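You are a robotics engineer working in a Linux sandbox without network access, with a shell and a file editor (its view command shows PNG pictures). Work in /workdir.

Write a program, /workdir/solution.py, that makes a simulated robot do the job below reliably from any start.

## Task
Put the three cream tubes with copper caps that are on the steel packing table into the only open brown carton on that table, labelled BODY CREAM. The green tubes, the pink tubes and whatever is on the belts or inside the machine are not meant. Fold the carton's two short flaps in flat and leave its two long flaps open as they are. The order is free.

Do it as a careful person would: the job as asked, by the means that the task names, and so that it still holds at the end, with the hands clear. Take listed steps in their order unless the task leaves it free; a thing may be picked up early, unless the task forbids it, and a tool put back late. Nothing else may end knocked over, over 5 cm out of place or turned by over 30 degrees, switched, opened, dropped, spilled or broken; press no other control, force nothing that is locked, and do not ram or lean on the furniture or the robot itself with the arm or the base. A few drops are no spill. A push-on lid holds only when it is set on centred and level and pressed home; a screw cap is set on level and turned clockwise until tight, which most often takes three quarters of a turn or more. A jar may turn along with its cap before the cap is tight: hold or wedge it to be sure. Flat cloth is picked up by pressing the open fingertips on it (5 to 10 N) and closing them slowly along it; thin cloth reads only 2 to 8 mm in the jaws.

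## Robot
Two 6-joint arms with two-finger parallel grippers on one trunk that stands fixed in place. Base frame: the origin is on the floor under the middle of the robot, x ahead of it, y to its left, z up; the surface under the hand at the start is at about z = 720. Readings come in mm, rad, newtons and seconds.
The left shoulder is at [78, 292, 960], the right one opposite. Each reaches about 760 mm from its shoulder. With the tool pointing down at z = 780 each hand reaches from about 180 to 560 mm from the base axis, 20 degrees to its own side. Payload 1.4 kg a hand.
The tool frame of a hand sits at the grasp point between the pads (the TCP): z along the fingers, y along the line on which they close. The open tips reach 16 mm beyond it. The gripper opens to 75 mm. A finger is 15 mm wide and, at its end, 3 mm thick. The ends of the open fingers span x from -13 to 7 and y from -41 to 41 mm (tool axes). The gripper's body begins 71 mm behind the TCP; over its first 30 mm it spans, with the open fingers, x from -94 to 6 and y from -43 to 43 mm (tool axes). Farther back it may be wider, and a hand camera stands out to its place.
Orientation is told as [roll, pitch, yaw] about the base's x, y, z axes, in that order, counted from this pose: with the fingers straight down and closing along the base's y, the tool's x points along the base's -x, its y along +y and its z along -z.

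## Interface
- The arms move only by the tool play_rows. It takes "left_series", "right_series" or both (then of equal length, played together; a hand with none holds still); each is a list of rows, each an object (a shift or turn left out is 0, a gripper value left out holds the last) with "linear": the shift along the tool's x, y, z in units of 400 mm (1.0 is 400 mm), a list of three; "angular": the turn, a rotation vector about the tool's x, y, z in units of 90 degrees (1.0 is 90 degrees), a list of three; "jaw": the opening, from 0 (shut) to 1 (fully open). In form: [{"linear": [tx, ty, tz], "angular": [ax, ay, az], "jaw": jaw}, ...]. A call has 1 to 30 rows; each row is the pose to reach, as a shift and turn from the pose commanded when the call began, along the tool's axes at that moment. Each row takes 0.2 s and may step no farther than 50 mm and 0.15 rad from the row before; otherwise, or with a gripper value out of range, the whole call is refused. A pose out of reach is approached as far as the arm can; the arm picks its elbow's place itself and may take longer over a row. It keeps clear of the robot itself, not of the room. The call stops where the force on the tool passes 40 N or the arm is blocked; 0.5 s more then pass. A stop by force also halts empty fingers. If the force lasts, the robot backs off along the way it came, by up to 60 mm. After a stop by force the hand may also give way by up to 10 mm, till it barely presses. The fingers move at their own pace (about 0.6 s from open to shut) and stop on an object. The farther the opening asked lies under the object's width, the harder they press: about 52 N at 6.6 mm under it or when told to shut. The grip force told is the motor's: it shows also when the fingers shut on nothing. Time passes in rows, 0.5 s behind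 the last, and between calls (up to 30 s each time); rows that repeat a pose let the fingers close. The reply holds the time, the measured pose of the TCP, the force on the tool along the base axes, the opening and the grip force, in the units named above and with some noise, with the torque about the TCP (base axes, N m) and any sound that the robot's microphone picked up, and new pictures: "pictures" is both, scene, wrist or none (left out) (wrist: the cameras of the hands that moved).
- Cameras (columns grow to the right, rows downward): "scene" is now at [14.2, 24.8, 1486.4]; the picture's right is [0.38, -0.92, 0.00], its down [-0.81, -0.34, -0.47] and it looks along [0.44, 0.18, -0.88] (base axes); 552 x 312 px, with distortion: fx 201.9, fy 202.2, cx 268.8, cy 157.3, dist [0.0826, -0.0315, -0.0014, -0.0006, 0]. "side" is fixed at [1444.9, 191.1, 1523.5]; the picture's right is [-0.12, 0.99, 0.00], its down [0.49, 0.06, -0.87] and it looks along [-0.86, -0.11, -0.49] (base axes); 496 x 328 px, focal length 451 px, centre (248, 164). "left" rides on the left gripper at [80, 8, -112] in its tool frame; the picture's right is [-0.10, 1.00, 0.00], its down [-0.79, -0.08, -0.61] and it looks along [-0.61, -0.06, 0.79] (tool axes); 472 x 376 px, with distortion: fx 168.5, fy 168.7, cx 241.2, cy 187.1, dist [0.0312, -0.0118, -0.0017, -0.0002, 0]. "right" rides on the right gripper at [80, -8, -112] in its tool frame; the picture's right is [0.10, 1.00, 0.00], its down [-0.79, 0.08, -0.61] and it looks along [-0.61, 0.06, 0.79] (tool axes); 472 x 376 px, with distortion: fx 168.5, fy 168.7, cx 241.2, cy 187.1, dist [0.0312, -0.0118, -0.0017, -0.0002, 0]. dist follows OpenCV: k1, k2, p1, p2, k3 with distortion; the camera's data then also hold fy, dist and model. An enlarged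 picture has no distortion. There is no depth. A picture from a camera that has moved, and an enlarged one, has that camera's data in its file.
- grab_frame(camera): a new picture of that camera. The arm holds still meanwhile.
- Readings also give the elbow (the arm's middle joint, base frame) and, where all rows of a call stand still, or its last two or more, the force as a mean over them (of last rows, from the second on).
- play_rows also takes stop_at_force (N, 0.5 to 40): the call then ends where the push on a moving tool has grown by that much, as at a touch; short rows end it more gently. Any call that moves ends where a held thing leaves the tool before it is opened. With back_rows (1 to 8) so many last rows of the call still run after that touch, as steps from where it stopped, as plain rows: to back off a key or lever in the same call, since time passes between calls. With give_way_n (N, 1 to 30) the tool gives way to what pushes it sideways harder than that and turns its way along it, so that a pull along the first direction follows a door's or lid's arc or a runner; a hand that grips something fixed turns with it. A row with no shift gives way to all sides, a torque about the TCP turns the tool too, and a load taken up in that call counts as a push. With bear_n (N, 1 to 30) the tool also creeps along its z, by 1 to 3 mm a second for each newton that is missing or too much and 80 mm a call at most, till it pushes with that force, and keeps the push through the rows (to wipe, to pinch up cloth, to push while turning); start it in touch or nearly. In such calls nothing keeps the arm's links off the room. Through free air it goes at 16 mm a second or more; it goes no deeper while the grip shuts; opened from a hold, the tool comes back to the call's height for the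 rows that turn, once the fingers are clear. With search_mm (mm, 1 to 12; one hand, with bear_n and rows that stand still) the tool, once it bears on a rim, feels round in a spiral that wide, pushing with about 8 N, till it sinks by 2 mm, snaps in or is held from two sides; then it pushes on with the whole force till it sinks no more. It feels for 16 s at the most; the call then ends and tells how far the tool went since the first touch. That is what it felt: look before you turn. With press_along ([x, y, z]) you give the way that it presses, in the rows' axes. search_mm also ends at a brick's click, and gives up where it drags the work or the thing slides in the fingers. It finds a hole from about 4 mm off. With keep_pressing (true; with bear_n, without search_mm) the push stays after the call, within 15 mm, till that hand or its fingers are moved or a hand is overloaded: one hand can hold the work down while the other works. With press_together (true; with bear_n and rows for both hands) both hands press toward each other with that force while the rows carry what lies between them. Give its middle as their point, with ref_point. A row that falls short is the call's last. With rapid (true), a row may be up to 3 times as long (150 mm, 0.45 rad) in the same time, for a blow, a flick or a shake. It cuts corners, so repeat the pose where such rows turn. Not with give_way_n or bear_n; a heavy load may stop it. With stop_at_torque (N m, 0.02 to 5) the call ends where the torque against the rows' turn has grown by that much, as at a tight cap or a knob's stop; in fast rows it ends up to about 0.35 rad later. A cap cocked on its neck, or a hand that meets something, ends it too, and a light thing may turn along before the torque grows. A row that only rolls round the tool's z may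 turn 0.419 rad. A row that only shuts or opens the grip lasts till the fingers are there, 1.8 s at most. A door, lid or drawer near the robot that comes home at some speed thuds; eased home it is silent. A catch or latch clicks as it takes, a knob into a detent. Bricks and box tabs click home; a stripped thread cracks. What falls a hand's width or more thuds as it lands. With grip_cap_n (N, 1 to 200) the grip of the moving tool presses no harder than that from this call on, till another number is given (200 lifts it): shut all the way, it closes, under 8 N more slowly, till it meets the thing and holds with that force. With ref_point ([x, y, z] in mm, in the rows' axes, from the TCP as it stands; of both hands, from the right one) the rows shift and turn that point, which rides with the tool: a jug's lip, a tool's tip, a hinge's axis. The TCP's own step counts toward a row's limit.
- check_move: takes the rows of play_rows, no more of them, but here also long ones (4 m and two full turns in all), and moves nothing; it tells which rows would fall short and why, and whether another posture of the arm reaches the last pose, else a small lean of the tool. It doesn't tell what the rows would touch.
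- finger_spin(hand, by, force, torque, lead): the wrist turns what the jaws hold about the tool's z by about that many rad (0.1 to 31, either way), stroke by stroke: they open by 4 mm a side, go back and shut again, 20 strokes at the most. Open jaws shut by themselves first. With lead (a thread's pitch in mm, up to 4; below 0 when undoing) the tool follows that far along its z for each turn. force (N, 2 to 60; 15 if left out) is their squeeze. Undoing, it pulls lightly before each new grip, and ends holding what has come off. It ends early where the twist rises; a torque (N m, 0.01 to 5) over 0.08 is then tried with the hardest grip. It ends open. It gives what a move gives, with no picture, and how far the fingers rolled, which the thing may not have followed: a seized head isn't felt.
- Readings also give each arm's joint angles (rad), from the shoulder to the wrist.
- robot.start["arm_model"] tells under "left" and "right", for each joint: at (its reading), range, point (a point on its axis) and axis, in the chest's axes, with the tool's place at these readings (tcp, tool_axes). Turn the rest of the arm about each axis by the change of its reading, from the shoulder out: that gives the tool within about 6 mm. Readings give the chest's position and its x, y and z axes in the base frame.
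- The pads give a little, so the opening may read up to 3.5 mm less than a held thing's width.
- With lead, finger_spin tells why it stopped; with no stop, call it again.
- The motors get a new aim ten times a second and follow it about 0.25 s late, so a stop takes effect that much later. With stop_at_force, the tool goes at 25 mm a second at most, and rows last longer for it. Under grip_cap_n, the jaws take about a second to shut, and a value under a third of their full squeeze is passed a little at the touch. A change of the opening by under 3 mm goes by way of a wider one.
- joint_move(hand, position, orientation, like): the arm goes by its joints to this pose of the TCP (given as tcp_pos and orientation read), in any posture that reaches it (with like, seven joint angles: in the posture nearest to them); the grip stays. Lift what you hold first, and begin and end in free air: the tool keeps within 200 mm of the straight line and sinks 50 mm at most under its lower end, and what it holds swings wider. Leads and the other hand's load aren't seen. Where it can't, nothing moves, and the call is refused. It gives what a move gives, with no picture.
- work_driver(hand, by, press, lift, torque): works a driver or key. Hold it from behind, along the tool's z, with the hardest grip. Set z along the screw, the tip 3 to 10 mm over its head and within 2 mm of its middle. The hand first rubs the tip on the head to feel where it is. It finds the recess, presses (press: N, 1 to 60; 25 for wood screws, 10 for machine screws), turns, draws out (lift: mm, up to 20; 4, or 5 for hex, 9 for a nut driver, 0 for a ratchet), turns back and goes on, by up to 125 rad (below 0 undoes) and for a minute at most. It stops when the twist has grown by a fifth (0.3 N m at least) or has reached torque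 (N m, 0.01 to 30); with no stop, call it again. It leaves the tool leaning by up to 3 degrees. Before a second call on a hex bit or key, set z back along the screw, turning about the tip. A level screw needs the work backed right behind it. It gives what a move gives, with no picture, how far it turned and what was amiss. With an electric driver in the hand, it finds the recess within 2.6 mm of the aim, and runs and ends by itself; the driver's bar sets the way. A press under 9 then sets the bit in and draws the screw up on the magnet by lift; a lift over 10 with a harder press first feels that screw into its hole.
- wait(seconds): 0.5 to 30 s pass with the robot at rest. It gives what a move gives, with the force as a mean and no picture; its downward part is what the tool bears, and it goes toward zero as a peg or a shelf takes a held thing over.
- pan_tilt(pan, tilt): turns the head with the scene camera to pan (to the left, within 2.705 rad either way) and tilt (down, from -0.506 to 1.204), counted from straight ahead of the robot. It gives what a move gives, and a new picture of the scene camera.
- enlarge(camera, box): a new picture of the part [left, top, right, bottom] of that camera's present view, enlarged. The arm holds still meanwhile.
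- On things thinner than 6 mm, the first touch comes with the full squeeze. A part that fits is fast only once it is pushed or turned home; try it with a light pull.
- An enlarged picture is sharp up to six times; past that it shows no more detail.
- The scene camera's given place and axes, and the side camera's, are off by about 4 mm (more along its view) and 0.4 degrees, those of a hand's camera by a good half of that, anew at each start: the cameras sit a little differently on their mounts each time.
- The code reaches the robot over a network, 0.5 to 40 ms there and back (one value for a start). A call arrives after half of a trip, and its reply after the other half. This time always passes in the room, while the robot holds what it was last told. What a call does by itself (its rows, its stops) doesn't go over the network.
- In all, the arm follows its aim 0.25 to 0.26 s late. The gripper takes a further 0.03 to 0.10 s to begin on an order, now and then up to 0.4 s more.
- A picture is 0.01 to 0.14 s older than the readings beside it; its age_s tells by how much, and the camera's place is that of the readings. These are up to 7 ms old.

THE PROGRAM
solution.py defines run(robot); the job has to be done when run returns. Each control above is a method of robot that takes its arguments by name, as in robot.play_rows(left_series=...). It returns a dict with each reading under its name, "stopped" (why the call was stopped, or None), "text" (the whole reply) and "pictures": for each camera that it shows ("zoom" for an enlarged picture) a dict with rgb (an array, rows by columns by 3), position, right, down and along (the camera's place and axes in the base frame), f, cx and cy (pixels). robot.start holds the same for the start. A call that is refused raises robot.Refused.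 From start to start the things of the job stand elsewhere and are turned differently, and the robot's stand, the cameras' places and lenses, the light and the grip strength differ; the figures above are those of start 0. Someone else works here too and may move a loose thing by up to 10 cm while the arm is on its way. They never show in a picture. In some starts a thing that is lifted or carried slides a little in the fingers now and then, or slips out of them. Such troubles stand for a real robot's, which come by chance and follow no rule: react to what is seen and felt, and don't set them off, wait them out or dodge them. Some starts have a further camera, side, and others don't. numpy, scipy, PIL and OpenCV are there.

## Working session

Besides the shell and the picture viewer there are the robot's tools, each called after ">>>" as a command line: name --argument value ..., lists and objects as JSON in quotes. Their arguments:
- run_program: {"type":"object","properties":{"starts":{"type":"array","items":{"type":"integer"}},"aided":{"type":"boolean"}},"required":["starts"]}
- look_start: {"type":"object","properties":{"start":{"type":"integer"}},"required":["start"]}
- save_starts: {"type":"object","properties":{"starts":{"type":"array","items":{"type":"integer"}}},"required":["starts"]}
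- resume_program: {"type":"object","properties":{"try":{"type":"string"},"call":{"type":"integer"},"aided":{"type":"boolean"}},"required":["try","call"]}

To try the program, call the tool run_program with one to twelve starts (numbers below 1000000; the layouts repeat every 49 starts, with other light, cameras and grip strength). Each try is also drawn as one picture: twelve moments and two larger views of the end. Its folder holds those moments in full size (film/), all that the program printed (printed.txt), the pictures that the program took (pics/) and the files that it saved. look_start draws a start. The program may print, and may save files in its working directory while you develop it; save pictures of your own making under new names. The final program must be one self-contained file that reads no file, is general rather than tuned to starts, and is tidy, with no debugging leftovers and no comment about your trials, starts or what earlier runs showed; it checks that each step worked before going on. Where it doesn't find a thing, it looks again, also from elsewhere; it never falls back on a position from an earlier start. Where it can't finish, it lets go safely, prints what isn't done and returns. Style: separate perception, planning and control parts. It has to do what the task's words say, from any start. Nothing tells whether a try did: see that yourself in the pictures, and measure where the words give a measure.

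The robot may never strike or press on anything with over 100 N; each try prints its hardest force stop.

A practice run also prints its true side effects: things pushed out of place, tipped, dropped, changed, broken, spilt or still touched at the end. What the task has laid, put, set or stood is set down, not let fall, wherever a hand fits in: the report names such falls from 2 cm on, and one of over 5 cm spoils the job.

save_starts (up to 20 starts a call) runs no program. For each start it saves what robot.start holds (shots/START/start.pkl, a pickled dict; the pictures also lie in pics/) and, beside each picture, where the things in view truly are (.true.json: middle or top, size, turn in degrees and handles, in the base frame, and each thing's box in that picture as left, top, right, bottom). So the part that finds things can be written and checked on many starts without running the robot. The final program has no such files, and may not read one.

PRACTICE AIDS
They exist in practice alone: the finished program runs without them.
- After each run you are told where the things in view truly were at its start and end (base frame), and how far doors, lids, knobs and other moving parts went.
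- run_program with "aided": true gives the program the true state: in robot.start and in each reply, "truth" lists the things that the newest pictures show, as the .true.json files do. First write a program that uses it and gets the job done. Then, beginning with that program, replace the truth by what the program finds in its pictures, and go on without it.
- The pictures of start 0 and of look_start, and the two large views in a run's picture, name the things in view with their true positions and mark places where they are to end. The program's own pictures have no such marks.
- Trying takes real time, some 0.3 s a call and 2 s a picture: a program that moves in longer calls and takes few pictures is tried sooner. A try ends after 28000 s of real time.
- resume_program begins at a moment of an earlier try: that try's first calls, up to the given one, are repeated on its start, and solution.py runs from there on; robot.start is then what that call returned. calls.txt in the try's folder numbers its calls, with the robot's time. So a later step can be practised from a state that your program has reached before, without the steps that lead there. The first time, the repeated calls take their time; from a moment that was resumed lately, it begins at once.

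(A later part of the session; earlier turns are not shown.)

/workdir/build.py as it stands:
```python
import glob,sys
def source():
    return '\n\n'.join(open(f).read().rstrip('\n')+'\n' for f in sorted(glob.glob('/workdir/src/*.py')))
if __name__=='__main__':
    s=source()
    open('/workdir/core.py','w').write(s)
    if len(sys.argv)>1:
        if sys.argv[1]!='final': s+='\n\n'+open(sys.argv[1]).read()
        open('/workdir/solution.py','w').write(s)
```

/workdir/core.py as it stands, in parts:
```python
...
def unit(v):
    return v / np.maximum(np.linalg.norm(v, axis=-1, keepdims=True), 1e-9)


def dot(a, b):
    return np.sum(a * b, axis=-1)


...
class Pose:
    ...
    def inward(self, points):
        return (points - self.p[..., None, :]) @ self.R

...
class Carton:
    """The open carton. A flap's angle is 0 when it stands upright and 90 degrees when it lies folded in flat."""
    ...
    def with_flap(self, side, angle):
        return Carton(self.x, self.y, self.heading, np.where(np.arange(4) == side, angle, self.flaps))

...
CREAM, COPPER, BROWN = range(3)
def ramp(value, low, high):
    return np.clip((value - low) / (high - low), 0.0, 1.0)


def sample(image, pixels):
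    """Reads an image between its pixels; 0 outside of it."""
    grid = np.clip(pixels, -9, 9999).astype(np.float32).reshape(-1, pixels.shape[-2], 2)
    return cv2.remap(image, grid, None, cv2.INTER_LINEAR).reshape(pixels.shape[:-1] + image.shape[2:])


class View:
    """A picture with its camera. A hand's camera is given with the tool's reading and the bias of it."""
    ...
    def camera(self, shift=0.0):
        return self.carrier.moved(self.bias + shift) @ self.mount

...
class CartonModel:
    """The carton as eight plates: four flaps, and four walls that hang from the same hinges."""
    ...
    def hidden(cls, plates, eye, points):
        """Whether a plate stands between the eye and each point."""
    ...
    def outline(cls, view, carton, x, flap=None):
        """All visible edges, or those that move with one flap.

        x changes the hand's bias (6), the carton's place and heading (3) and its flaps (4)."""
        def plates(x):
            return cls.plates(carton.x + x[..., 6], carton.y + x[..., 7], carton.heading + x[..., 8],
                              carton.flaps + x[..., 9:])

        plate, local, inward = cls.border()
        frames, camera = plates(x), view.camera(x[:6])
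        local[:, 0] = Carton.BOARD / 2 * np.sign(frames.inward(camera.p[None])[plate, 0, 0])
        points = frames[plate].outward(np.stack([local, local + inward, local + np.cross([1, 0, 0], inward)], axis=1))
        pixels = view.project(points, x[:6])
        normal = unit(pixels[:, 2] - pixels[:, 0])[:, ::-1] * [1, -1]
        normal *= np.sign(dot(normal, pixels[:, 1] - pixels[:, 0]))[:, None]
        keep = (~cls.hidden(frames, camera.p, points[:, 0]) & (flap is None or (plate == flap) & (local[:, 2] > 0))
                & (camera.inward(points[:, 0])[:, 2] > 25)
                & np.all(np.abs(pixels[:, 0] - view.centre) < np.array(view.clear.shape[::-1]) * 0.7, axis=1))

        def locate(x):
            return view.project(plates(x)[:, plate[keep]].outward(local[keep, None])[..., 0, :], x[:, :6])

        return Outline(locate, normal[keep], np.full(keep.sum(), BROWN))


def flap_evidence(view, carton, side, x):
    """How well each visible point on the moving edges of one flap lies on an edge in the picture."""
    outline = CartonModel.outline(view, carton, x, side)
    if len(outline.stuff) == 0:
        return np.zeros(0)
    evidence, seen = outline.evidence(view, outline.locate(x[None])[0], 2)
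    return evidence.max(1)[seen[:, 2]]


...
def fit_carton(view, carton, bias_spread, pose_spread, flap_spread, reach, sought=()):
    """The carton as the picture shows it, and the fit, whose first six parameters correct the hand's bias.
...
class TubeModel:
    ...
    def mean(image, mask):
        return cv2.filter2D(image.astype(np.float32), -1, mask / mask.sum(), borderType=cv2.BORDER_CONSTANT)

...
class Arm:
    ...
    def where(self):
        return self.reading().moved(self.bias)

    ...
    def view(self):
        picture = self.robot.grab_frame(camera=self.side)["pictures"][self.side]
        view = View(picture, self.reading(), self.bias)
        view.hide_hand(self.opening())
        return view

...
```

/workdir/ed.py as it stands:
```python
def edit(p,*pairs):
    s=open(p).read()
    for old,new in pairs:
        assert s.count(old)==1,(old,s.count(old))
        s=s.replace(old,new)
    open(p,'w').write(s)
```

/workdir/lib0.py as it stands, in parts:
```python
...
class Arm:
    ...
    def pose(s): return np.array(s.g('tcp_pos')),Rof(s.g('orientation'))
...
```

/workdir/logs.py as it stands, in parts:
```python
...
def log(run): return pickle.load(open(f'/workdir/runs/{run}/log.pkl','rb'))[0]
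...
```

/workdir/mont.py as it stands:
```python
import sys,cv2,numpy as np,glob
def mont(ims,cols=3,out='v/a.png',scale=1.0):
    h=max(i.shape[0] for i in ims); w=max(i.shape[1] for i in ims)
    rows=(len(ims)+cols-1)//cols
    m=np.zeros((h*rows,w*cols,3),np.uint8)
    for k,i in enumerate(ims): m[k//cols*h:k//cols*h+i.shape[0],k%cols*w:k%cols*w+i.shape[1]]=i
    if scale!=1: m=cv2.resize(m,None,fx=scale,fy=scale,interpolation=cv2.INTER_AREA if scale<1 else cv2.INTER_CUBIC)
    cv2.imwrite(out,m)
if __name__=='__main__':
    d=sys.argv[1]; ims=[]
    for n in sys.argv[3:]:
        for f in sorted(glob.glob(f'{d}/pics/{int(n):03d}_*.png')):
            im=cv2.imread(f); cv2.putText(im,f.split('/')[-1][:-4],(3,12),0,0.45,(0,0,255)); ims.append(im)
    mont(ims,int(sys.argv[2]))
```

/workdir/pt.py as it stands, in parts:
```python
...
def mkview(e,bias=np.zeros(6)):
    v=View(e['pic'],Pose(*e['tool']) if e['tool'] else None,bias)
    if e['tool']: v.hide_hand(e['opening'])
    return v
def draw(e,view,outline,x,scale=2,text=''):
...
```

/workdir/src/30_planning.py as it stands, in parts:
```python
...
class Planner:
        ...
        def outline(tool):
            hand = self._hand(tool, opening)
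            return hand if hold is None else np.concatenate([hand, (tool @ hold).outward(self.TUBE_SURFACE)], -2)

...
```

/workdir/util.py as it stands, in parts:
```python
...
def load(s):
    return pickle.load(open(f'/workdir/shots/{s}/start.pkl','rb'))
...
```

```bash
cd /workdir; grep -n "^SURVEY\|^Looking\|^PLAN\|SWINGPLAN" runs/027_start299/trace.txt | cut -c1-150; echo; grep -n "carton \[" runs/027_start299/trace.txt | sed -E 's/ +/ /g' | cut -c1-170 | sed -n '1,200p' | grep -n "\-[6-9][0-9]\.[0-9]* *\]\|\-[6-9][0-9]\.[0-9]* *-3[0-9.]* *\] +" | head -20
```

```text
14:SURVEY carton [528.4  25.8] -83.4 flaps [-37.7 -38.9 -37.  -34.2] loose [[423.0, -215.0], [482.0, 350.0], [565.0, -215.0]] packed [] (4.3s)
15:PLAN flaps [-37.7 -38.9] right cost 9 tube [ 565.3 -215.1] flip False place 18 pitch -5 tilt -0 slot 34/0/1 (16.1s)
74:SURVEY carton [529.2  26.6] -83.1 flaps [-38.1 -39.2 -39.1 -91.4] loose [[482.0, 350.0], [423.0, -215.0]] packed [(19, 0, 1)] (11.7s)
75:SWINGPLAN side 3 to -34 left cost 22 
76:SWINGPLAN side 3 to -34 left cost 22 
80:Looking again: the carton is not where it was
85:SURVEY carton [527.2  27.5] -83.1 flaps [-38.  -38.9 -39.  -91.1] loose [[423.0, -216.0], [482.0, 350.0]] packed [(19, 0, 1)] (2.5s)
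86:SWINGPLAN side 3 to -34 left cost 22 
87:SWINGPLAN side 3 to -34 left cost 22 
91:Looking again: the carton is not where it was
96:SURVEY carton [527.1  27.5] -83.1 flaps [-38.  -38.8 -39.  -90.9] loose [[423.0, -216.0], [482.0, 350.0]] packed [(19, 0, 1)] (3.0s)
97:SWINGPLAN side 3 to -34 left cost 22 
98:SWINGPLAN side 3 to -34 left cost 22 (1.0s)
102:Looking again: the carton is not where it was
107:SURVEY carton [527.1  27.5] -83.1 flaps [-38.  -38.8 -39.  -90.9] loose [[423.0, -216.0], [482.0, 350.0]] packed [(19, 0, 1)] (2.2s)
108:SWINGPLAN side 3 to -34 left cost 22 
109:SWINGPLAN side 3 to -34 left cost 22 
113:Looking again: the carton is not where it was
118:SURVEY carton [527.1  27.5] -83.1 flaps [-38.  -38.8 -39.  -90.9] loose [[423.0, -216.0], [482.0, 350.0]] packed [(19, 0, 1)] (2.3s)
119:PLAN flaps [-38.  -38.8] left cost 31 tube [481.8 350.3] flip False place 27 pitch -6 tilt -1 slot -34/0/0 (8.4s)
120:PLAN flaps [-80.  -38.8] left cost 32 tube [481.8 350.3] flip False place 27 pitch -6 tilt -1 slot -34/0/0 (8.0s)
121:PLAN flaps [-38. -80.] left cost 33 tube [481.8 350.3] flip False place 30 pitch -7 tilt -1 slot -34/0/0 (10.2s)
155:SURVEY carton [527.   27.5] -83.1 flaps [-37.9 -38.8 -39.  -90.4] loose [[423.0, -216.0]] packed [(19, 0, 1), (-4, 18, 0)] (2.6s)
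156:PLAN flaps [-37.9 -38.8] right cost 19 tube [ 423.2 -215.7] flip False place 16 pitch -3 tilt 1 slot 34/34/1 (4.7s)
193:SURVEY carton [528.6  26.4] -81.7 flaps [-37.8 -38.7 -41.7 -33.3] loose [] packed [(19, 0, 1), (-4, 18, 0), (33, 35, 1)] (2.6s)
194:SWINGPLAN side 0 to 92 right cost 4 
195:SWINGPLAN side 1 to 92 left cost 3 
196:SWINGPLAN side 1 to 92 left cost 3 
233:SURVEY carton [532.1  26. ] -81.7 flaps [-38.5  89.8 -41.5 -92. ] loose [] packed [(19, 0, 1), (-4, 18, 0), (33, 35, 1)] (10.2s)
234:SWINGPLAN side 0 to 92 right cost 4 
235:SWINGPLAN side 0 to 92 right cost 4 
255:SURVEY carton [529.7  26.7] -81.5 flaps [ 89.7  89.7 -41.1 -91.2] loose [] packed [(19, 0, 1), (-4, 18, 0), (33, 35, 1)] (2.4s)

28:71: #18 carton [529.2 26.6] -83.1 flaps [-38.1 -39.2 -39.1 -91.4] +-[1. 0.9] bias [0. 0. 0. 0. 0. 0.] sup 0.77/149 
29:72: #18 carton [529.2 26.6] -83.1 flaps [-38.1 -39.2 -39.1 -91.4] +-[1. 0.9] bias [0. 0. 0. 0. 0. 0.] sup 0.77/149 
30:74:SURVEY carton [529.2 26.6] -83.1 flaps [-38.1 -39.2 -39.1 -91.4] loose [[482.0, 350.0], [423.0, -215.0]] packed [(19, 0, 1)] (11.7s)
31:79: #19 carton [529.2 26.6] -83.1 flaps [-38.2 -39.3 -39.1 -82.6] +-[1.6 1.7] bias [ 8.4 1.4 -4.8 1.4 1.7 2. ] sup 0.41/72 
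32:82: #22 carton [527.2 27.5] -83.1 flaps [-38. -38.9 -39. -91.1] +-[1. 0.9] bias [0. 0. 0. 0. 0. 0.] sup 0.76/149 
33:85:SURVEY carton [527.2 27.5] -83.1 flaps [-38. -38.9 -39. -91.1] loose [[423.0, -216.0], [482.0, 350.0]] packed [(19, 0, 1)] (2.5s)
34:90: #23 carton [527.2 27.5] -83.1 flaps [-38.1 -39. -39. -82.4] +-[1.6 1.7] bias [ 6.6 2.6 -5.1 1.2 1.6 1.8] sup 0.41/72 
35:93: #25 carton [527.1 27.5] -83.1 flaps [-38. -38.8 -39. -90.9] +-[1. 0.9] bias [0. 0. 0. 0. 0. 0.] sup 0.76/149 
36:96:SURVEY carton [527.1 27.5] -83.1 flaps [-38. -38.8 -39. -90.9] loose [[423.0, -216.0], [482.0, 350.0]] packed [(19, 0, 1)] (3.0s)
37:101: #26 carton [527.1 27.5] -83.1 flaps [-38.1 -38.9 -39. -82.4] +-[1.6 1.7] bias [ 6.2 2.3 -4.6 1.3 1.7 1.9] sup 0.41/72 
38:104: #28 carton [527.1 27.5] -83.1 flaps [-38. -38.8 -39. -90.9] +-[1. 0.9] bias [0. 0. 0. 0. 0. 0.] sup 0.76/149 
39:107:SURVEY carton [527.1 27.5] -83.1 flaps [-38. -38.8 -39. -90.9] loose [[423.0, -216.0], [482.0, 350.0]] packed [(19, 0, 1)] (2.2s)
40:112: #29 carton [527.1 27.5] -83.1 flaps [-38.1 -38.9 -39. -82.8] +-[1.6 1.7] bias [ 6.2 2.4 -4.6 1.3 1.8 1.9] sup 0.41/72 
41:115: #31 carton [527.1 27.5] -83.1 flaps [-38. -38.8 -39. -90.9] +-[1. 0.9] bias [0. 0. 0. 0. 0. 0.] sup 0.76/149 
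42:118:SURVEY carton [527.1 27.5] -83.1 flaps [-38. -38.8 -39. -90.9] loose [[423.0, -216.0], [482.0, 350.0]] packed [(19, 0, 1)] (2.3s)
43:133: #35 carton [527.1 27.5] -83.1 flaps [-37.6 -38.8 -39. -91.3] +-[1.2 1.7] bias [ 7.6 3.5 3.7 -0.2 4.6 2.4] sup 0.78/85 
44:137: #36 carton [527.1 27.5] -83.1 flaps [-36.7 -38.8 -38.8 -90.9] +-[1. 1.7] bias [ 6.4 3.7 3.3 -0.1 5.1 2.5] sup 0.63/87 
45:150: #37 carton [527.1 27.6] -83.1 flaps [-37.3 -38.8 -38.8 -89.6] +-[1.1 1.7] bias [ 6.3 1.5 2.2 -0.9 4.1 2. ] sup 0.78/104 
46:153: #39 carton [527. 27.5] -83.1 flaps [-37.9 -38.8 -39. -90.4] +-[1. 0.9] bias [0. 0. 0. 0. 0. 0.] sup 0.77/149 
47:155:SURVEY carton [527. 27.5] -83.1 flaps [-37.9 -38.8 -39. -90.4] loose [[423.0, -216.0]] packed [(19, 0, 1), (-4, 18, 0)] (2.6s)grep: warning: stray \ before -
```

```bash
cd /workdir; grep  "carton \[\|^PLAN\|^SWINGPLAN\|adapted\|lowered" runs/027_start295/trace.txt | sed -E 's/ +/ /g; s/bias.*sup/sup/' | cut -c1-130 | head -60
```

```text
 #1 carton [459.7 108.4] -74.4 flaps [-36.6 -36.7 -35.6 -36.3] +-[1.7 1.6] sup 0.88/164 
 #1 carton [446.3 80.6] 12.9 flaps [-35.3 -36.6 -35.2 -36.1] +-[3.2 1.5] sup 0.44/166 
 #1 carton [446.4 113.9] 26.8 flaps [-34.8 -36. -35. -34.2] +-[3.2 1.8] sup 0.30/158 
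 #1 carton [489. 92.5] 17.2 flaps [-35. -35.3 -37.1 -35.7] +-[3.4 1.5] sup 0.40/165 
 #1 carton [449.4 99.6] -5.7 flaps [-34.9 -34.2 -35.1 -35.8] +-[3.3 1.7] sup 0.31/158 
 #1 carton [448.2 96.2] -27.4 flaps [-35.1 -35.1 -35.1 -34.4] +-[3.1 1.8] sup 0.29/162 
 #2 carton [460.4 108.1] -74.4 flaps [-37. -36.7 -35.6 -24.9] +-[1. 0.9] sup 0.77/164 
 #2 carton [460.4 108.1] -74.4 flaps [-37. -36.7 -35.6 -24.9] +-[1. 0.9] sup 0.77/164 
SURVEY carton [460.4 108.1] -74.4 flaps [-37. -36.7 -35.6 -24.9] loose [[373.0, -208.0], [514.0, -208.0], [432.0, 355.0]] packed [
PLAN flaps [-37. -36.7] right cost 12 tube [ 372.7 -208.3] flip False place 20 pitch -6 tilt -6 slot 34/0/1 (12.9s)
 #6 carton [460.4 108.1] -74.4 flaps [-37. -36.6 -35.7 -25. ] +-[1.7 1.5] sup 0.77/84 
 #7 carton [460.4 108.1] -74.4 flaps [-37. -36.7 -35.6 -25. ] +-[1.7 1.4] sup 0.75/80 
 lowered: tube at [477.8 113.6 742.1] 
 #8 carton [460.4 108.1] -74.4 flaps [-36.9 -36.1 -36.7 -35.7] +-[1.7 0.9] sup 0.88/118 
 #10 carton [459.9 108.1] -74.5 flaps [-37.1 -36.5 -36.9 -22.9] +-[1. 0.9] sup 0.76/162 
 #10 carton [459.9 108.1] -74.5 flaps [-37.1 -36.5 -36.9 -22.9] +-[1. 0.9] sup 0.76/162 
SURVEY carton [459.9 108.1] -74.5 flaps [-37.1 -36.5 -36.9 -22.9] loose [[514.0, -208.0], [433.0, 355.0]] packed [(18, 0, 1)] (2.6
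PLAN flaps [-37.1 -36.5] left cost 34 tube [432.5 355. ] flip True place -11 pitch -2 tilt -0 slot -34/0/0 (9.1s)
PLAN flaps [-80. -36.5] left cost 33 tube [432.5 355. ] flip True place -13 pitch 0 tilt -0 slot -34/0/0 (9.2s)
PLAN flaps [-37.1 -80. ] left cost 16 tube [432.5 355. ] flip False place 40 pitch -5 tilt -2 slot -34/0/1 (7.3s)
SWINGPLAN side 1 to -80 left cost 0 
 #11 carton [459.9 108.1] -74.5 flaps [-37.1 -35.1 -36.7 -23. ] +-[1.7 1.3] sup 0.81/112 
 adapted cost 0 
 #12 carton [459.9 108.1] -74.5 flaps [-37.1 -34.8 -36.5 -23.5] +-[1.7 1. ] sup 0.85/110 
 #13 carton [459.9 108.1] -74.5 flaps [-37.1 -59.8 -36.7 -23. ] +-[1.7 1.2] sup 0.89/81 
 #14 carton [459.9 108.1] -74.5 flaps [-37.1 -69.5 -36.7 -23. ] +-[1.7 1.4] sup 0.87/65 
 #15 carton [459.9 108.1] -74.5 flaps [-37.1 -73.3 -36.7 -23. ] +-[1.7 1.5] sup 0.93/61 
 #16 carton [459.9 108.1] -74.5 flaps [-37.1 -76.6 -36.7 -23. ] +-[1.7 1.6] sup 0.91/62 
 #17 carton [459.9 108.1] -74.5 flaps [-37.1 -77.8 -36.8 -23.1] +-[1.7 1.5] sup 0.90/65 
 #19 carton [459.5 108. ] -74.4 flaps [-37.1 -79.1 -37.5 -22.7] +-[1. 2.2] sup 0.74/163 
 #19 carton [459.5 108. ] -74.4 flaps [-37.1 -79.1 -37.5 -22.7] +-[1. 2.2] sup 0.74/163 
SURVEY carton [459.5 108. ] -74.4 flaps [-37.1 -79.1 -37.5 -22.7] loose [[514.0, -208.0], [433.0, 356.0]] packed [(18, 0, 1)] (2.6
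PLAN flaps [-37.1 -79.1] left cost 15 tube [432.7 355.6] flip False place 41 pitch -5 tilt -2 slot -34/0/1 (7.4s)
 #23 carton [459.5 108. ] -74.4 flaps [-37.1 -79. -37.3 -22.7] +-[1.7 1.6] sup 0.81/77 
 #24 carton [459.6 108. ] -74.4 flaps [-37.1 -78.9 -37.7 -23. ] +-[1.7 1.5] sup 0.78/64 
 lowered: tube at [444.4 102.1 763.1] 
 #25 carton [459.5 108. ] -74.4 flaps [-37.2 -79. -37.3 -32.2] +-[1.7 1.6] sup 0.87/97 
 #27 carton [459. 107.7] -74.4 flaps [-36.9 -79.2 -38.4 -35.6] +-[0.9 2.1] sup 0.85/164 
SURVEY carton [459. 107.7] -74.4 flaps [-36.9 -79.2 -38.4 -35.6] loose [[514.0, -208.0]] packed [(18, 0, 1), (-16, 13, 1)] (2.1s)
SWINGPLAN side 3 to -25 left cost 4 
SWINGPLAN side 3 to -25 left cost 4 
 #28 carton [459. 107.7] -74.4 flaps [-36.9 -79.3 -38.4 -35.1] +-[1.6 1.6] sup 0.86/77 
 adapted cost 3 
 #29 carton [459.1 107.7] -74.4 flaps [-36.8 -79.2 -38.4 -34.6] +-[1.7 1.4] sup 0.88/67 
 #30 carton [459.1 107.7] -74.4 flaps [-36.8 -79.1 -38.4 -32.1] +-[1.7 1.4] sup 0.86/91 
 #31 carton [459. 107.7] -74.4 flaps [-36.8 -79.1 -38.4 -28.5] +-[1.7 1.4] sup 0.84/95 
 #32 carton [459. 107.7] -74.4 flaps [-36.8 -79.1 -38.4 -27.4] +-[1.7 1.4] sup 0.85/95 
 #34 carton [458.9 107.7] -74.3 flaps [-36.8 -79.1 -39.2 -27.7] +-[0.9 2.2] sup 0.80/166 
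SURVEY carton [458.9 107.7] -74.3 flaps [-36.8 -79.1 -39.2 -27.7] loose [[514.0, -208.0]] packed [(18, 0, 1), (-16, 13, 1)] (2.2s)
PLAN flaps [-36.8 -79.1] right cost 13 tube [ 514.1 -207.8] flip False place 42 pitch 4 tilt 4 slot 0/33/0 (6.5s)
 #38 carton [458.9 107.7] -74.3 flaps [-35.7 -79.1 -39.2 -28. ] +-[0.7 1.7] sup 0.92/81 
 #39 carton [458.9 107.7] -74.3 flaps [-35.5 -79.1 -39.1 -28. ] +-[0.6 1.7] sup 0.90/72 
 lowered: tube at [462. 113.1 778.6] 
 #40 carton [458.9 107.7] -74.3 flaps [-37. -78.9 -37.8 -28.3] +-[0.7 1.5] sup 0.86/101 
 #42 carton [459. 107.7] -74.3 flaps [-38.4 -79.1 -38.8 -27.8] +-[1. 2.2] sup 0.81/166 
SURVEY carton [459. 107.7] -74.3 flaps [-38.4 -79.1 -38.8 -27.8] loose [] packed [(18, 0, 1), (-16, 13, 1), (4, 32, 0)] (1.9s)
SWINGPLAN side 0 to 92 right cost 4 
SWINGPLAN side 1 to 92 left cost 13 (2.4s)
SWINGPLAN side 0 to 92 right cost 4 
 #43 carton [459. 107.7] -74.3 flaps [-37.8 -79.1 -38.8 -27.9] +-[1.2 1.7] sup 0.86/70 
```

```bash
cd /workdir; cat logs.py; cat pt.py | head -50; cat m8.py
```

```text
import pickle,numpy as np,cv2
from mont import mont
def log(run): return pickle.load(open(f'/workdir/runs/{run}/log.pkl','rb'))[0]
def moves(run): return pickle.load(open(f'/workdir/runs/{run}/log.pkl','rb'))[1]
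def show(run,idx,cols=4,crop=None,scale=1.0):
    L=log(run); ims=[]
    for i in idx:
        im=np.array(L[i]['pic']['rgb'])[...,::-1].copy()
        if crop: im=im[crop[1]:crop[3],crop[0]:crop[2]].copy()
        cv2.putText(im,f"{i} {L[i]['tag']}",(3,12),0,0.45,(0,0,255)); ims.append(im)
    mont(ims,cols,scale=scale)
from logs import *
from core import *
import core,time
def things(tr,name): return [t for t in tr if name in t['name']]
def truths(run):
    """per log entry: (carton, seen flaps, tubes)"""
    out=[]; carton=None
    for e in log(run):
        tr=e['truth']; c=things(tr,'cardboard'); seen=np.zeros(4,bool)
        if c: c=c[0]; carton=Carton(*c['centre'][:2],np.radians(c['yaw']),carton.flaps if carton else (Carton.OPEN,)*4)
        elif carton: carton=Carton(carton.x,carton.y,carton.heading,carton.flaps)
        if carton:
          for f in things(tr,'carton flap'):
            k=np.argmax(Carton.OUTWARD@carton.pose.inward(np.array([f['pivot']]))[0]); carton.flaps[k]=np.radians(f['now']); seen[k]=True
        tubes=[]
        for t in things(tr,'body cream'):
            P=np.array(t['centre']); caps=[np.array(k['centre']) for k in things(tr,'tube cap') if abs(np.linalg.norm(np.array(k['centre'])-P)-79.5)<2]
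            if not caps: continue
            d=unit(caps[0]-P)
            tubes.append(Pose(P+6*d,about('z',np.arctan2(d[1],d[0]))@about('y',-np.arcsin(d[2]))))
        out.append((e,carton,seen,tubes))
    return out
def mkview(e,bias=np.zeros(6)):
    v=View(e['pic'],Pose(*e['tool']) if e['tool'] else None,bias)
    if e['tool']: v.hide_hand(e['opening'])
    return v
def draw(e,view,outline,x,scale=2,text=''):
    im=np.array(e['pic']['rgb'])[...,::-1].copy(); im[view.clear<0.5]=im[view.clear<0.5]//2+np.array([50,0,0],np.uint8)
    im=cv2.resize(im,None,fx=scale,fy=scale,interpolation=cv2.INTER_CUBIC)
    if outline is not None and len(outline.stuff):
        px=outline.locate(x[None])[0]; ev,seen=outline.evidence(view,px,1)
        for p,n,g,s in zip(px,outline.inward,ev.max(1),seen[:,1]):
            q=(p+0.5)*scale-0.5; t=n[::-1]*[1,-1]*2*scale
            cv2.line(im,tuple((q-t).round().astype(int)),tuple((q+t).round().astype(int)),(255,0,0) if not s else (0,int(255*min(1,g*1.5)),int(255*(1-min(1,g*1.5)))),1)
    cv2.putText(im,text,(3,14),0,0.5,(0,0,255)); return im
HAND=np.r_[6,6,6,5,5,5.]
from pt import *
import sys,re
run=sys.argv[1]; L=log(run); ims=[]
for i in map(int,sys.argv[2:]):
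    e=L[i]; v=mkview(e,e['bias']); rgb=np.array(e['pic']['rgb'])[...,::-1].copy()
    cv2.putText(rgb,f"{i} {e['tag'][-25:]}",(3,12),0,0.45,(0,0,255))
    st=(np.dstack([v.stuff[...,2],v.stuff[...,0],v.stuff[...,1]])*255).astype(np.uint8); st[v.clear<0.5]=90
    ims.append(np.vstack([rgb,st]))
cv2.imwrite('v/a.png',np.hstack(ims))
```

```bash
cd /workdir; cat > c1.py <<'E'
from pt import *
ims=[]
for run,i,pose,fl in(('027_start299',18,(529.2,26.6,-83.1),[-38.1,-39.2,-39.1,-91.4]),('027_start299',18,(527,26.6,-83.1),[-36,-36,-36,-35]),('027_start295',2,(460.4,108.1,-74.4),[-37,-36.7,-35.6,-24.9]),('027_start295',2,(460.4,108.1,-74.4),[-37,-36.7,-35.6,-35.5])):
    e=log(run)[i]; v=mkview(e); c=Carton(pose[0],pose[1],np.radians(pose[2]),np.radians(fl)); x=np.zeros(13)
    print(e['pic']['rgb'].shape,flap_evidence(v,c,3,x).round(1))
    ims.append(draw(e,v,CartonModel.outline(v,c,x),x,1,text=f'{run} {fl[3]}'))
mont(ims,2,scale=1.0)
E
python3 c1.py
```

```text
(315, 552, 3) [1.  0.9 0.9 0.9 0.8 0.9 0.9 0.8 0.9 0.9 0.  0.7 1.  1.  1.  1.  1.  0.9
 0.  0.  0.  0.  0. ]
(315, 552, 3) [0.9 0.5 0.7 0.9 0.6 0.5 0.4 0.3 0.4 0.8 0.2 0.3 0.3 0.5 0.6 0.6 0.4 0.3
 0.2 0.2 0.2 0.2 0.2]
(315, 552, 3) [0.4 0.6 0.7 0.7 0.7 0.7 0.7 0.7 0.7 0.6 0.2 0.9 1.  1.  1.  1.  1.  0.9
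 1.  1.  1.  1.  1. ]
(315, 552, 3) [0.7 0.6 0.6 0.6 0.6 0.6 0.6 0.6 0.6 0.7 0.5 0.8 0.8 0.7 0.6 0.5 0.4 0.7
 0.8 0.7 0.6 0.5 0.4]
```

View /workdir/v/a.png

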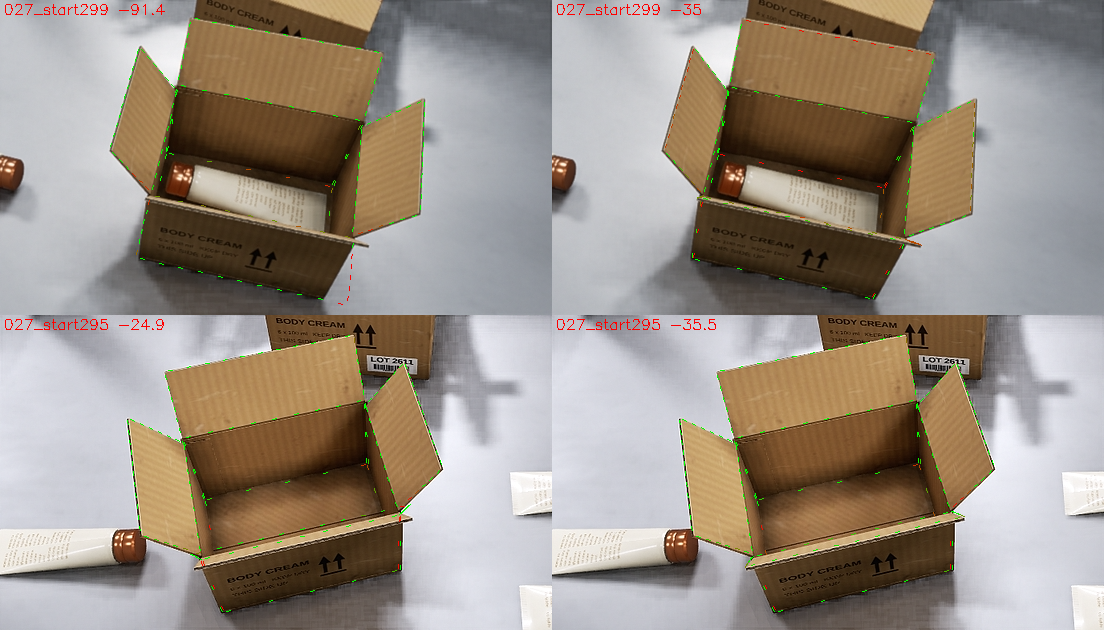

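```bash
cd /workdir; python3 build.py; cp core.py core_bg.py; python3 - <<'E'
from ed import edit
edit('src/20_perception.py',
("""        keep = (~cls.hidden(frames, camera.p, points[:, 0]) & (flap is None or (plate == flap) & (local[:, 2] > 0))
                & (camera.inward(points[:, 0])[:, 2] > 25)
""","""        end_on = np.abs(dot(unit(points[:, 0] - camera.p), points[:, 2] - points[:, 0])) > 0.96
        keep = (~cls.hidden(frames, camera.p, points[:, 0]) & (flap is None or (plate == flap) & (local[:, 2] > 0))
                & ~end_on & (camera.inward(points[:, 0])[:, 2] > 25)
"""),
('''    """How well each visible point on the moving edges of one flap lies on an edge in the picture."""
''','''    """How well each visible point on a flap's moving edges lies on an edge; negative far from any cardboard."""
'''),
("""    evidence, seen = outline.evidence(view, outline.locate(x[None])[0], 2)
    return evidence.max(1)[seen[:, 2]]
""","""    pixels = outline.locate(x[None])[0]
    evidence, seen = outline.evidence(view, pixels, 2)
    nearby = pixels[:, None] + np.arange(-3, 5)[:, None] * outline.inward[:, None]
    bare = ramp(sample(view.stuff, nearby)[..., BROWN].max(1), 0.3, 0.0)
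    return (evidence.max(1) - bare)[seen[:, 2]]
"""))
E
python3 build.py
cat > c2.py <<'E'
import sys,glob,importlib,pickle,numpy as np,logs
core=importlib.import_module(sys.argv[1]); globals().update(vars(core))
rng=np.random.default_rng(0); out=[]
for d in sorted(glob.glob('runs/02[2-7]*')):
    run=d.split('/')[1]
    if run.startswith('025'): continue
    L=logs.log(run)
    for i,e in enumerate(L[:-1]):
        if not e['tag'].endswith('_measure_carton') or not L[i+1]['carton']: continue
        x,y,h,fl=L[i+1]['carton']; fl=np.array(fl); fl[2:]=np.radians(-36)
        if run=='027_start295' and i>30: fl[3]=np.radians(-27)
        fl[:2]=np.where(np.abs(np.degrees(fl[:2])+36)<14,np.radians(-36),fl[:2])
        v=View(e['pic']); c=Carton(x+rng.normal()*2,y+rng.normal()*2,h,fl)
        k,f=fit_carton(v,c,np.zeros(6),6.,0.07,16,sought=range(4))
        side=rng.integers(4); wrong=np.radians(rng.uniform(-85,90)); do=rng.random()<0.5
        w=np.nan
        if do:
            k2,f2=fit_carton(v,c.with_flap(side,wrong),np.zeros(6),6.,0.07,16,sought=range(4)); w=np.degrees(np.abs(k2.flaps-fl).max())
        out.append((run,i,np.degrees(k.flaps-fl),f.support,side,np.degrees(wrong),w))
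pickle.dump(out,open(f'c2_{sys.argv[1]}.pkl','wb'))
E
export OMP_NUM_THREADS=1 OPENBLAS_NUM_THREADS=1; (python3 c2.py core_bg > o1.txt 2>&1 &); time python3 c2.py core; sleep 15; cat o1.txt; ls c2_*
```

```text
c2_core.pkl
c2_core_bg.pkl
real	3m50.465s
user	3m47.567s
sys	0m1.110s
```

```bash
cd /workdir; cat > c3.py <<'E'
import pickle,numpy as np,sys
np.set_printoptions(precision=0,suppress=True,linewidth=200)
for n in sys.argv[1:]:
    R=pickle.load(open(f'c2_{n}.pkl','rb')); err=np.array([np.abs(r[2]).max() for r in R]); w=np.array([r[6] for r in R]); w=w[~np.isnan(w)]
    print(n,len(R),'err>6',(err>6).sum(),'>9',(err>9).sum(),'>20',(err>20).sum(),'support min',np.sort([r[3] for r in R])[:5]*100,'| wrong prior',len(w),'>12:',(w>12).sum())
    print('  ',[(r[0][4:],r[1],r[2].round().tolist()) for r in R if np.abs(r[2]).max()>8])
    print('  ',[(r[0][9:],r[1],int(r[4]),round(r[5]),round(r[6])) for r in R if r[6]>12])
E
python3 c3.py core_bg core
```

```text
core_bg 342 err>6 16 >9 5 >20 2 support min [65. 66. 66. 66. 67.] | wrong prior 163 >12: 33
   [('start35', 30, [-0.0, 0.0, -1.0, -9.0]), ('start35', 32, [-0.0, 0.0, -1.0, -9.0]), ('start35', 40, [0.0, 1.0, -1.0, -9.0]), ('start35', 48, [0.0, 1.0, -1.0, -8.0]), ('start35', 56, [0.0, 1.0, -1.0, -9.0]), ('start35', 65, [0.0, -1.0, -0.0, -9.0]), ('start262', 7, [9.0, 1.0, 4.0, 1.0]), ('start262', 15, [8.0, 1.0, 4.0, 1.0]), ('start262', 25, [8.0, 1.0, 4.0, 1.0]), ('start262', 33, [8.0, 1.0, 3.0, 1.0]), ('start262', 41, [8.0, 0.0, 4.0, 1.0]), ('start295', 2, [-1.0, -1.0, 0.0, 11.0]), ('start295', 10, [-1.0, -1.0, -0.0, 13.0]), ('start295', 19, [-1.0, -1.0, -1.0, 13.0]), ('start299', 18, [-2.0, -3.0, -1.0, -57.0]), ('start299', 64, [-2.0, 1.0, -1.0, -58.0])]
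   [('22', 10, 2, 63, 100), ('22', 46, 2, -18, 19), ('22', 171, 3, -63, 25), ('22', 267, 2, 10, 47), ('30', 24, 1, 59, 78), ('18', 38, 3, -77, 15), ('22', 29, 2, 88, 124), ('22', 51, 2, 79, 114), ('35', 25, 0, -81, 39), ('35', 65, 1, 39, 42), ('38', 18, 1, -11, 14), ('42', 10, 2, 42, 78), ('42', 29, 1, 2, 39), ('42', 111, 2, -3, 31), ('42', 143, 1, -51, 86), ('196', 28, 0, 47, 79), ('215', 15, 0, -54, 17), ('236', 18, 3, 10, 47), ('236', 34, 0, 49, 140), ('254', 34, 2, -59, 21), ('254', 48, 0, 2, 84), ('254', 59, 0, 12, 86), ('295', 19, 3, 61, 13), ('296', 18, 0, 42, 75), ('299', 11, 3, -55, 22), ('299', 14, 2, 56, 75), ('299', 18, 0, -63, 57), ('299', 56, 1, -8, 90), ('299', 60, 3, 90, 125), ('299', 61, 2, 68, 78), ('299', 64, 3, 85, 121), ('301', 18, 3, -62, 23), ('303', 42, 2, -69, 29)]
core 342 err>6 11 >9 0 >20 0 support min [68. 69. 70. 70. 70.] | wrong prior 163 >12: 25
   [('start35', 30, [-0.0, 0.0, -1.0, -9.0]), ('start35', 32, [-0.0, 0.0, -1.0, -9.0]), ('start35', 40, [0.0, 1.0, -1.0, -9.0]), ('start35', 48, [0.0, 1.0, -1.0, -8.0]), ('start35', 56, [0.0, 1.0, -1.0, -9.0]), ('start35', 65, [0.0, -1.0, -0.0, -9.0]), ('start262', 7, [9.0, 1.0, 4.0, 1.0]), ('start262', 15, [8.0, 1.0, 4.0, 1.0]), ('start262', 25, [8.0, 1.0, 4.0, 1.0]), ('start262', 33, [8.0, 1.0, 3.0, 1.0]), ('start262', 41, [8.0, 0.0, 4.0, 1.0])]
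   [('18', 19, 2, 65, 17), ('18', 55, 3, 35, 74), ('22', 171, 3, -63, 25), ('30', 24, 1, 59, 78), ('18', 38, 3, -77, 15), ('22', 29, 2, 88, 124), ('35', 25, 0, -81, 39), ('35', 65, 1, 39, 42), ('38', 18, 1, -11, 14), ('38', 26, 0, 24, 70), ('42', 10, 2, 42, 78), ('42', 29, 1, 2, 39), ('42', 111, 2, -3, 31), ('196', 28, 0, 47, 78), ('215', 15, 0, -54, 17), ('236', 18, 3, 10, 47), ('236', 34, 0, 49, 78), ('254', 34, 2, -59, 21), ('254', 48, 0, 2, 84), ('254', 59, 0, 12, 85), ('299', 56, 1, -8, 90), ('299', 60, 3, 90, 125), ('299', 64, 3, 85, 121), ('301', 18, 3, -62, 23), ('303', 42, 2, -69, 29)]
```

```bash
cd /workdir; python3 - <<'E'
import pickle,numpy as np
R=pickle.load(open('c2_core.pkl','rb'))
print([(r[0][2:],r[1],round(r[3],2)) for r in sorted(R,key=lambda r:r[3])[:24]])
print(np.percentile([r[3] for r in R],[5,25,50]))
E
grep -n "carton \[" runs/027_start299/trace.txt | sed -E 's/ +/ /g' | cut -c1-150 | sed -n '15,28p'
```

```text
[('7_start299', 64, np.float64(0.68)), ('7_start299', 56, np.float64(0.69)), ('7_start299', 14, np.float64(0.7)), ('7_start299', 15, np.float64(0.7)), ('6_start262', 33, np.float64(0.7)), ('7_start299', 57, np.float64(0.7)), ('6_start262', 49, np.float64(0.7)), ('7_start299', 61, np.float64(0.71)), ('7_start299', 18, np.float64(0.71)), ('7_start299', 60, np.float64(0.71)), ('7_start299', 39, np.float64(0.71)), ('6_start262', 41, np.float64(0.71)), ('6_start262', 25, np.float64(0.72)), ('7_start299', 31, np.float64(0.72)), ('6_start262', 7, np.float64(0.72)), ('7_start299', 22, np.float64(0.72)), ('7_start299', 11, np.float64(0.72)), ('7_start299', 10, np.float64(0.73)), ('7_start299', 47, np.float64(0.73)), ('7_start299', 25, np.float64(0.73)), ('6_start262', 15, np.float64(0.73)), ('7_start299', 28, np.float64(0.73)), ('7_start299',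 2, np.float64(0.75)), ('2_start30', 50, np.float64(0.76))]
[0.72559267 0.82735372 0.86620422]
53: #10 carton [599.8 62.6] -172.5 flaps [-39.9 -38.9 -38.5 -36.7] +-[1.6 3.4] bias [0. 0. 0. 0. 0. 0.] sup 0.40/166 
54: #10 carton [509.5 3.1] 4.2 flaps [-38. -39.8 -38.4 -37. ] +-[3.3 1.8] bias [0. 0. 0. 0. 0. 0.] sup 0.41/165 
55: #10 carton [606.5 15.1] -174.0 flaps [-40.5 -38.7 -39.4 -37.5] +-[1.6 3.4] bias [0. 0. 0. 0. 0. 0.] sup 0.40/166 
56: #10 carton [545.6 55.5] -173.0 flaps [-36. -38.9 -37. -36.3] +-[1.6 3.4] bias [0. 0. 0. 0. 0. 0.] sup 0.46/164 
57: #11 carton [526.6 27.4] -83.0 flaps [-37.8 -38.8 -39.5 -36.5] +-[1. 1.] bias [0. 0. 0. 0. 0. 0.] sup 0.70/166 
61: #14 carton [524.3 28.4] -83.0 flaps [-37.2 -40.3 -39.5 -36. ] +-[1. 2.8] bias [0. 0. 0. 0. 0. 0.] sup 0.68/138 
62: #14 carton [524.4 28.9] -83.1 flaps [-37.6 -38.9 -39. -36.9] +-[1.6 3.4] bias [0. 0. 0. 0. 0. 0.] sup 0.75/122 
63: #14 carton [549. 8.2] -172.7 flaps [-35. -38.7 -37.2 -36.1] +-[1.4 3.4] bias [0. 0. 0. 0. 0. 0.] sup 0.47/144 
64: #14 carton [506.9 5. ] 3.6 flaps [-38. -40.8 -38.9 -37. ] +-[3.3 1.5] bias [0. 0. 0. 0. 0. 0.] sup 0.43/150 
65: #14 carton [508.2 -2.2] -24.3 flaps [-37.8 -39.2 -38.8 -36.3] +-[3.4 1.7] bias [0. 0. 0. 0. 0. 0.] sup 0.26/146 
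66: #14 carton [532.3 31.2] -13.5 flaps [-37.7 -38.4 -38.8 -35.5] +-[3.4 1.8] bias [0. 0. 0. 0. 0. 0.] sup 0.30/131 
67: #14 carton [539.1 7.4] -25.6 flaps [-37.7 -38.4 -39. -35.4] +-[3.4 1.7] bias [0. 0. 0. 0. 0. 0.] sup 0.24/140 
68: #15 carton [524.3 28.5] -83.0 flaps [-37.2 -40.4 -39.6 -36. ] +-[1. 2.8] bias [0. 0. 0. 0. 0. 0.] sup 0.67/138 
71: #18 carton [529.2 26.6] -83.1 flaps [-38.1 -39.2 -39.1 -91.4] +-[1. 0.9] bias [0. 0. 0. 0. 0. 0.] sup 0.77/149 
```

```bash
cd /workdir; cat > c4.py <<'E'
import sys,glob,re,numpy as np,logs
from core import *
np.set_printoptions(precision=2,suppress=True,linewidth=200)
T={'299':(524,27),'262':(470,125),'295':(457,103),'294':(506,96),'296':(413,114),'297':(367,122),'298':(423,54),'300':(531,-6),'301':(538,25),'302':(428,108),'303':(460,109),'305':(474,62),'253':(428,108),'254':(460,109),'259':(414,112),'196':(506,96),'202':(531,-6),'215':(492,144),'236':(480,-17),'241':(475,86),'244':(532,39),'39':(518,103),'42':(425,16)}
E=[]
for d in sorted(glob.glob('runs/02[467]*')):
    run=d.split('/')[1]; L=logs.log(run); e=L[2]; c=Carton(*L[3]['carton'][:3]); v=View(e['pic']); t=np.array(T[run.split('start')[1]]); line=[]; row=[]
    for sp in(0,4,8):
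        k,f=fit_carton(v,c,np.array([0,0,sp,0,0,0.]),6.,0.07,16,sought=range(4)); line.append(f"sup {f.support:.2f} dz {f.x[2]:5.1f} err {k.x-t[0]:5.1f} {k.y-t[1]:5.1f} fl {np.abs(np.degrees(k.flaps)+35).max():4.1f}"); row.append([f.support,np.hypot(k.x-t[0],k.y-t[1]),np.abs(np.degrees(k.flaps)+35).max()])
    print(run[4:].ljust(9),' | '.join(line)); E.append(row)
print(np.mean(E,0),np.min(E,0)[:,0])
E
python3 c4.py
```

```text
start196  sup 0.86 dz   0.0 err   0.9  10.1 fl  1.6 | sup 0.86 dz  -0.4 err   0.6  10.0 fl  1.5 | sup 0.86 dz  -0.6 err   0.5  10.0 fl  1.5
start202  sup 0.87 dz   0.0 err  -0.6   3.9 fl  2.7 | sup 0.89 dz  -2.9 err  -2.9   4.0 fl  1.6 | sup 0.89 dz  -4.1 err  -3.6   3.9 fl  3.1
start215  sup 0.88 dz   0.0 err  -2.9   2.4 fl  2.2 | sup 0.89 dz  -2.5 err  -4.6   1.8 fl  1.8 | sup 0.89 dz  -3.5 err  -5.2   1.6 fl  1.5
start236  sup 0.84 dz   0.0 err   3.2   0.5 fl  1.4 | sup 0.84 dz  -0.6 err   2.8   0.5 fl  1.4 | sup 0.84 dz  -1.0 err   2.6   0.6 fl  1.3
start241  sup 0.88 dz   0.0 err   0.8   2.1 fl  1.9 | sup 0.90 dz  -2.1 err  -0.5   1.9 fl  1.6 | sup 0.90 dz  -2.9 err  -1.1   1.8 fl  1.5
start244  sup 0.77 dz   0.0 err   4.2   7.5 fl  3.0 | sup 0.85 dz  -5.2 err   0.3   7.3 fl  2.0 | sup 0.87 dz  -7.5 err  -1.5   7.0 fl  2.2
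start39   sup 0.84 dz   0.0 err  -1.3  -1.3 fl  0.6 | sup 0.84 dz  -0.1 err  -1.4  -1.3 fl  0.6 | sup 0.84 dz  -0.2 err  -1.4  -1.3 fl  0.6
start42   sup 0.87 dz   0.0 err   2.5   0.1 fl  1.1 | sup 0.87 dz   1.0 err   3.2   0.1 fl  1.3 | sup 0.86 dz   1.3 err   3.4   0.1 fl  1.3
start253  sup 0.88 dz   0.0 err  -0.3   8.1 fl  1.3 | sup 0.88 dz  -0.7 err  -0.7   8.0 fl  1.2 | sup 0.88 dz  -1.0 err  -0.9   7.9 fl  1.1
start254  sup 0.82 dz   0.0 err   8.4   6.0 fl  2.6 | sup 0.88 dz  -3.8 err   5.8   5.2 fl  1.8 | sup 0.88 dz  -5.2 err   4.9   4.9 fl  1.5
start259  sup 0.90 dz   0.0 err   6.6   2.0 fl  0.8 | sup 0.90 dz   0.0 err   6.6   2.0 fl  0.8 | sup 0.90 dz   0.0 err   6.6   2.0 fl  0.8Traceback (most recent call last):
  File "/workdir/c4.py", line 7, in <module>
    run=d.split('/')[1]; L=logs.log(run); e=L[2]; c=Carton(*L[3]['carton'][:3]); v=View(e['pic']); t=np.array(T[run.split('start')[1]]); line=[]; row=[]
                                                            ~~~~~~~~~~~~~~^^^^
TypeError: 'NoneType' object is not subscriptable
```

```bash
cd /workdir; sed -i "s/c=Carton(\*L\[3\]\['carton'\]\[:3\])/c=Carton(*[k['carton'] for k in L if k['carton']][0][:3])/" c4.py; python3 c4.py | tail -14
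```

```text
start294  sup 0.87 dz   0.0 err  -2.1   0.8 fl  1.1 | sup 0.87 dz   0.2 err  -2.0   0.8 fl  1.1 | sup 0.87 dz   0.3 err  -1.9   0.9 fl  1.1
start295  sup 0.81 dz   0.0 err   2.6   4.8 fl  4.5 | sup 0.83 dz  -2.4 err   1.0   4.4 fl  4.7 | sup 0.84 dz  -3.4 err   0.3   4.2 fl  4.8
start296  sup 0.90 dz   0.0 err   1.0  -2.7 fl  1.6 | sup 0.89 dz  -1.4 err   0.2  -2.9 fl  1.4 | sup 0.89 dz  -1.9 err  -0.1  -3.0 fl  1.3
start297  sup 0.83 dz   0.0 err   2.1   3.2 fl  3.1 | sup 0.88 dz  -4.8 err  -0.2   2.2 fl  1.8 | sup 0.88 dz  -6.6 err  -1.1   1.8 fl  1.5
start298  sup 0.88 dz   0.0 err  -2.3  -1.2 fl  0.3 | sup 0.90 dz   1.3 err  -1.6  -1.1 fl  0.6 | sup 0.90 dz   1.6 err  -1.4  -1.1 fl  0.7
start299  sup 0.75 dz   0.0 err   4.3  -1.2 fl  3.5 | sup 0.82 dz  -4.8 err   0.1  -1.3 fl  2.4 | sup 0.86 dz  -7.0 err  -1.9  -1.4 fl  1.8
start300  sup 0.85 dz   0.0 err  -0.2  -0.7 fl  1.1 | sup 0.87 dz   2.2 err   1.5  -0.8 fl  1.0 | sup 0.88 dz   3.2 err   2.2  -0.8 fl  1.1
start301  sup 0.82 dz   0.0 err   5.2   6.6 fl  3.3 | sup 0.88 dz  -4.2 err   2.2   6.5 fl  1.9 | sup 0.89 dz  -5.4 err   1.2   6.4 fl  1.7
start302  sup 0.84 dz   0.0 err   3.1  -0.8 fl  2.8 | sup 0.89 dz  -4.1 err   0.7  -1.4 fl  1.7 | sup 0.89 dz  -5.8 err  -0.3  -1.7 fl  1.3
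start303  sup 0.90 dz   0.0 err  -5.7  -2.6 fl  1.2 | sup 0.90 dz  -0.5 err  -6.0  -2.7 fl  1.1 | sup 0.90 dz  -0.6 err  -6.1  -2.7 fl  1.1
start305  sup 0.85 dz   0.0 err   1.5  -4.2 fl  0.6 | sup 0.86 dz   0.9 err   2.0  -4.1 fl  0.7 | sup 0.87 dz   1.2 err   2.2  -4.1 fl  0.7
[[0.85 4.84 2.18]
 [0.87 4.25 1.53]
 [0.88 4.25 1.47]] [0.72 0.82 0.84]
```

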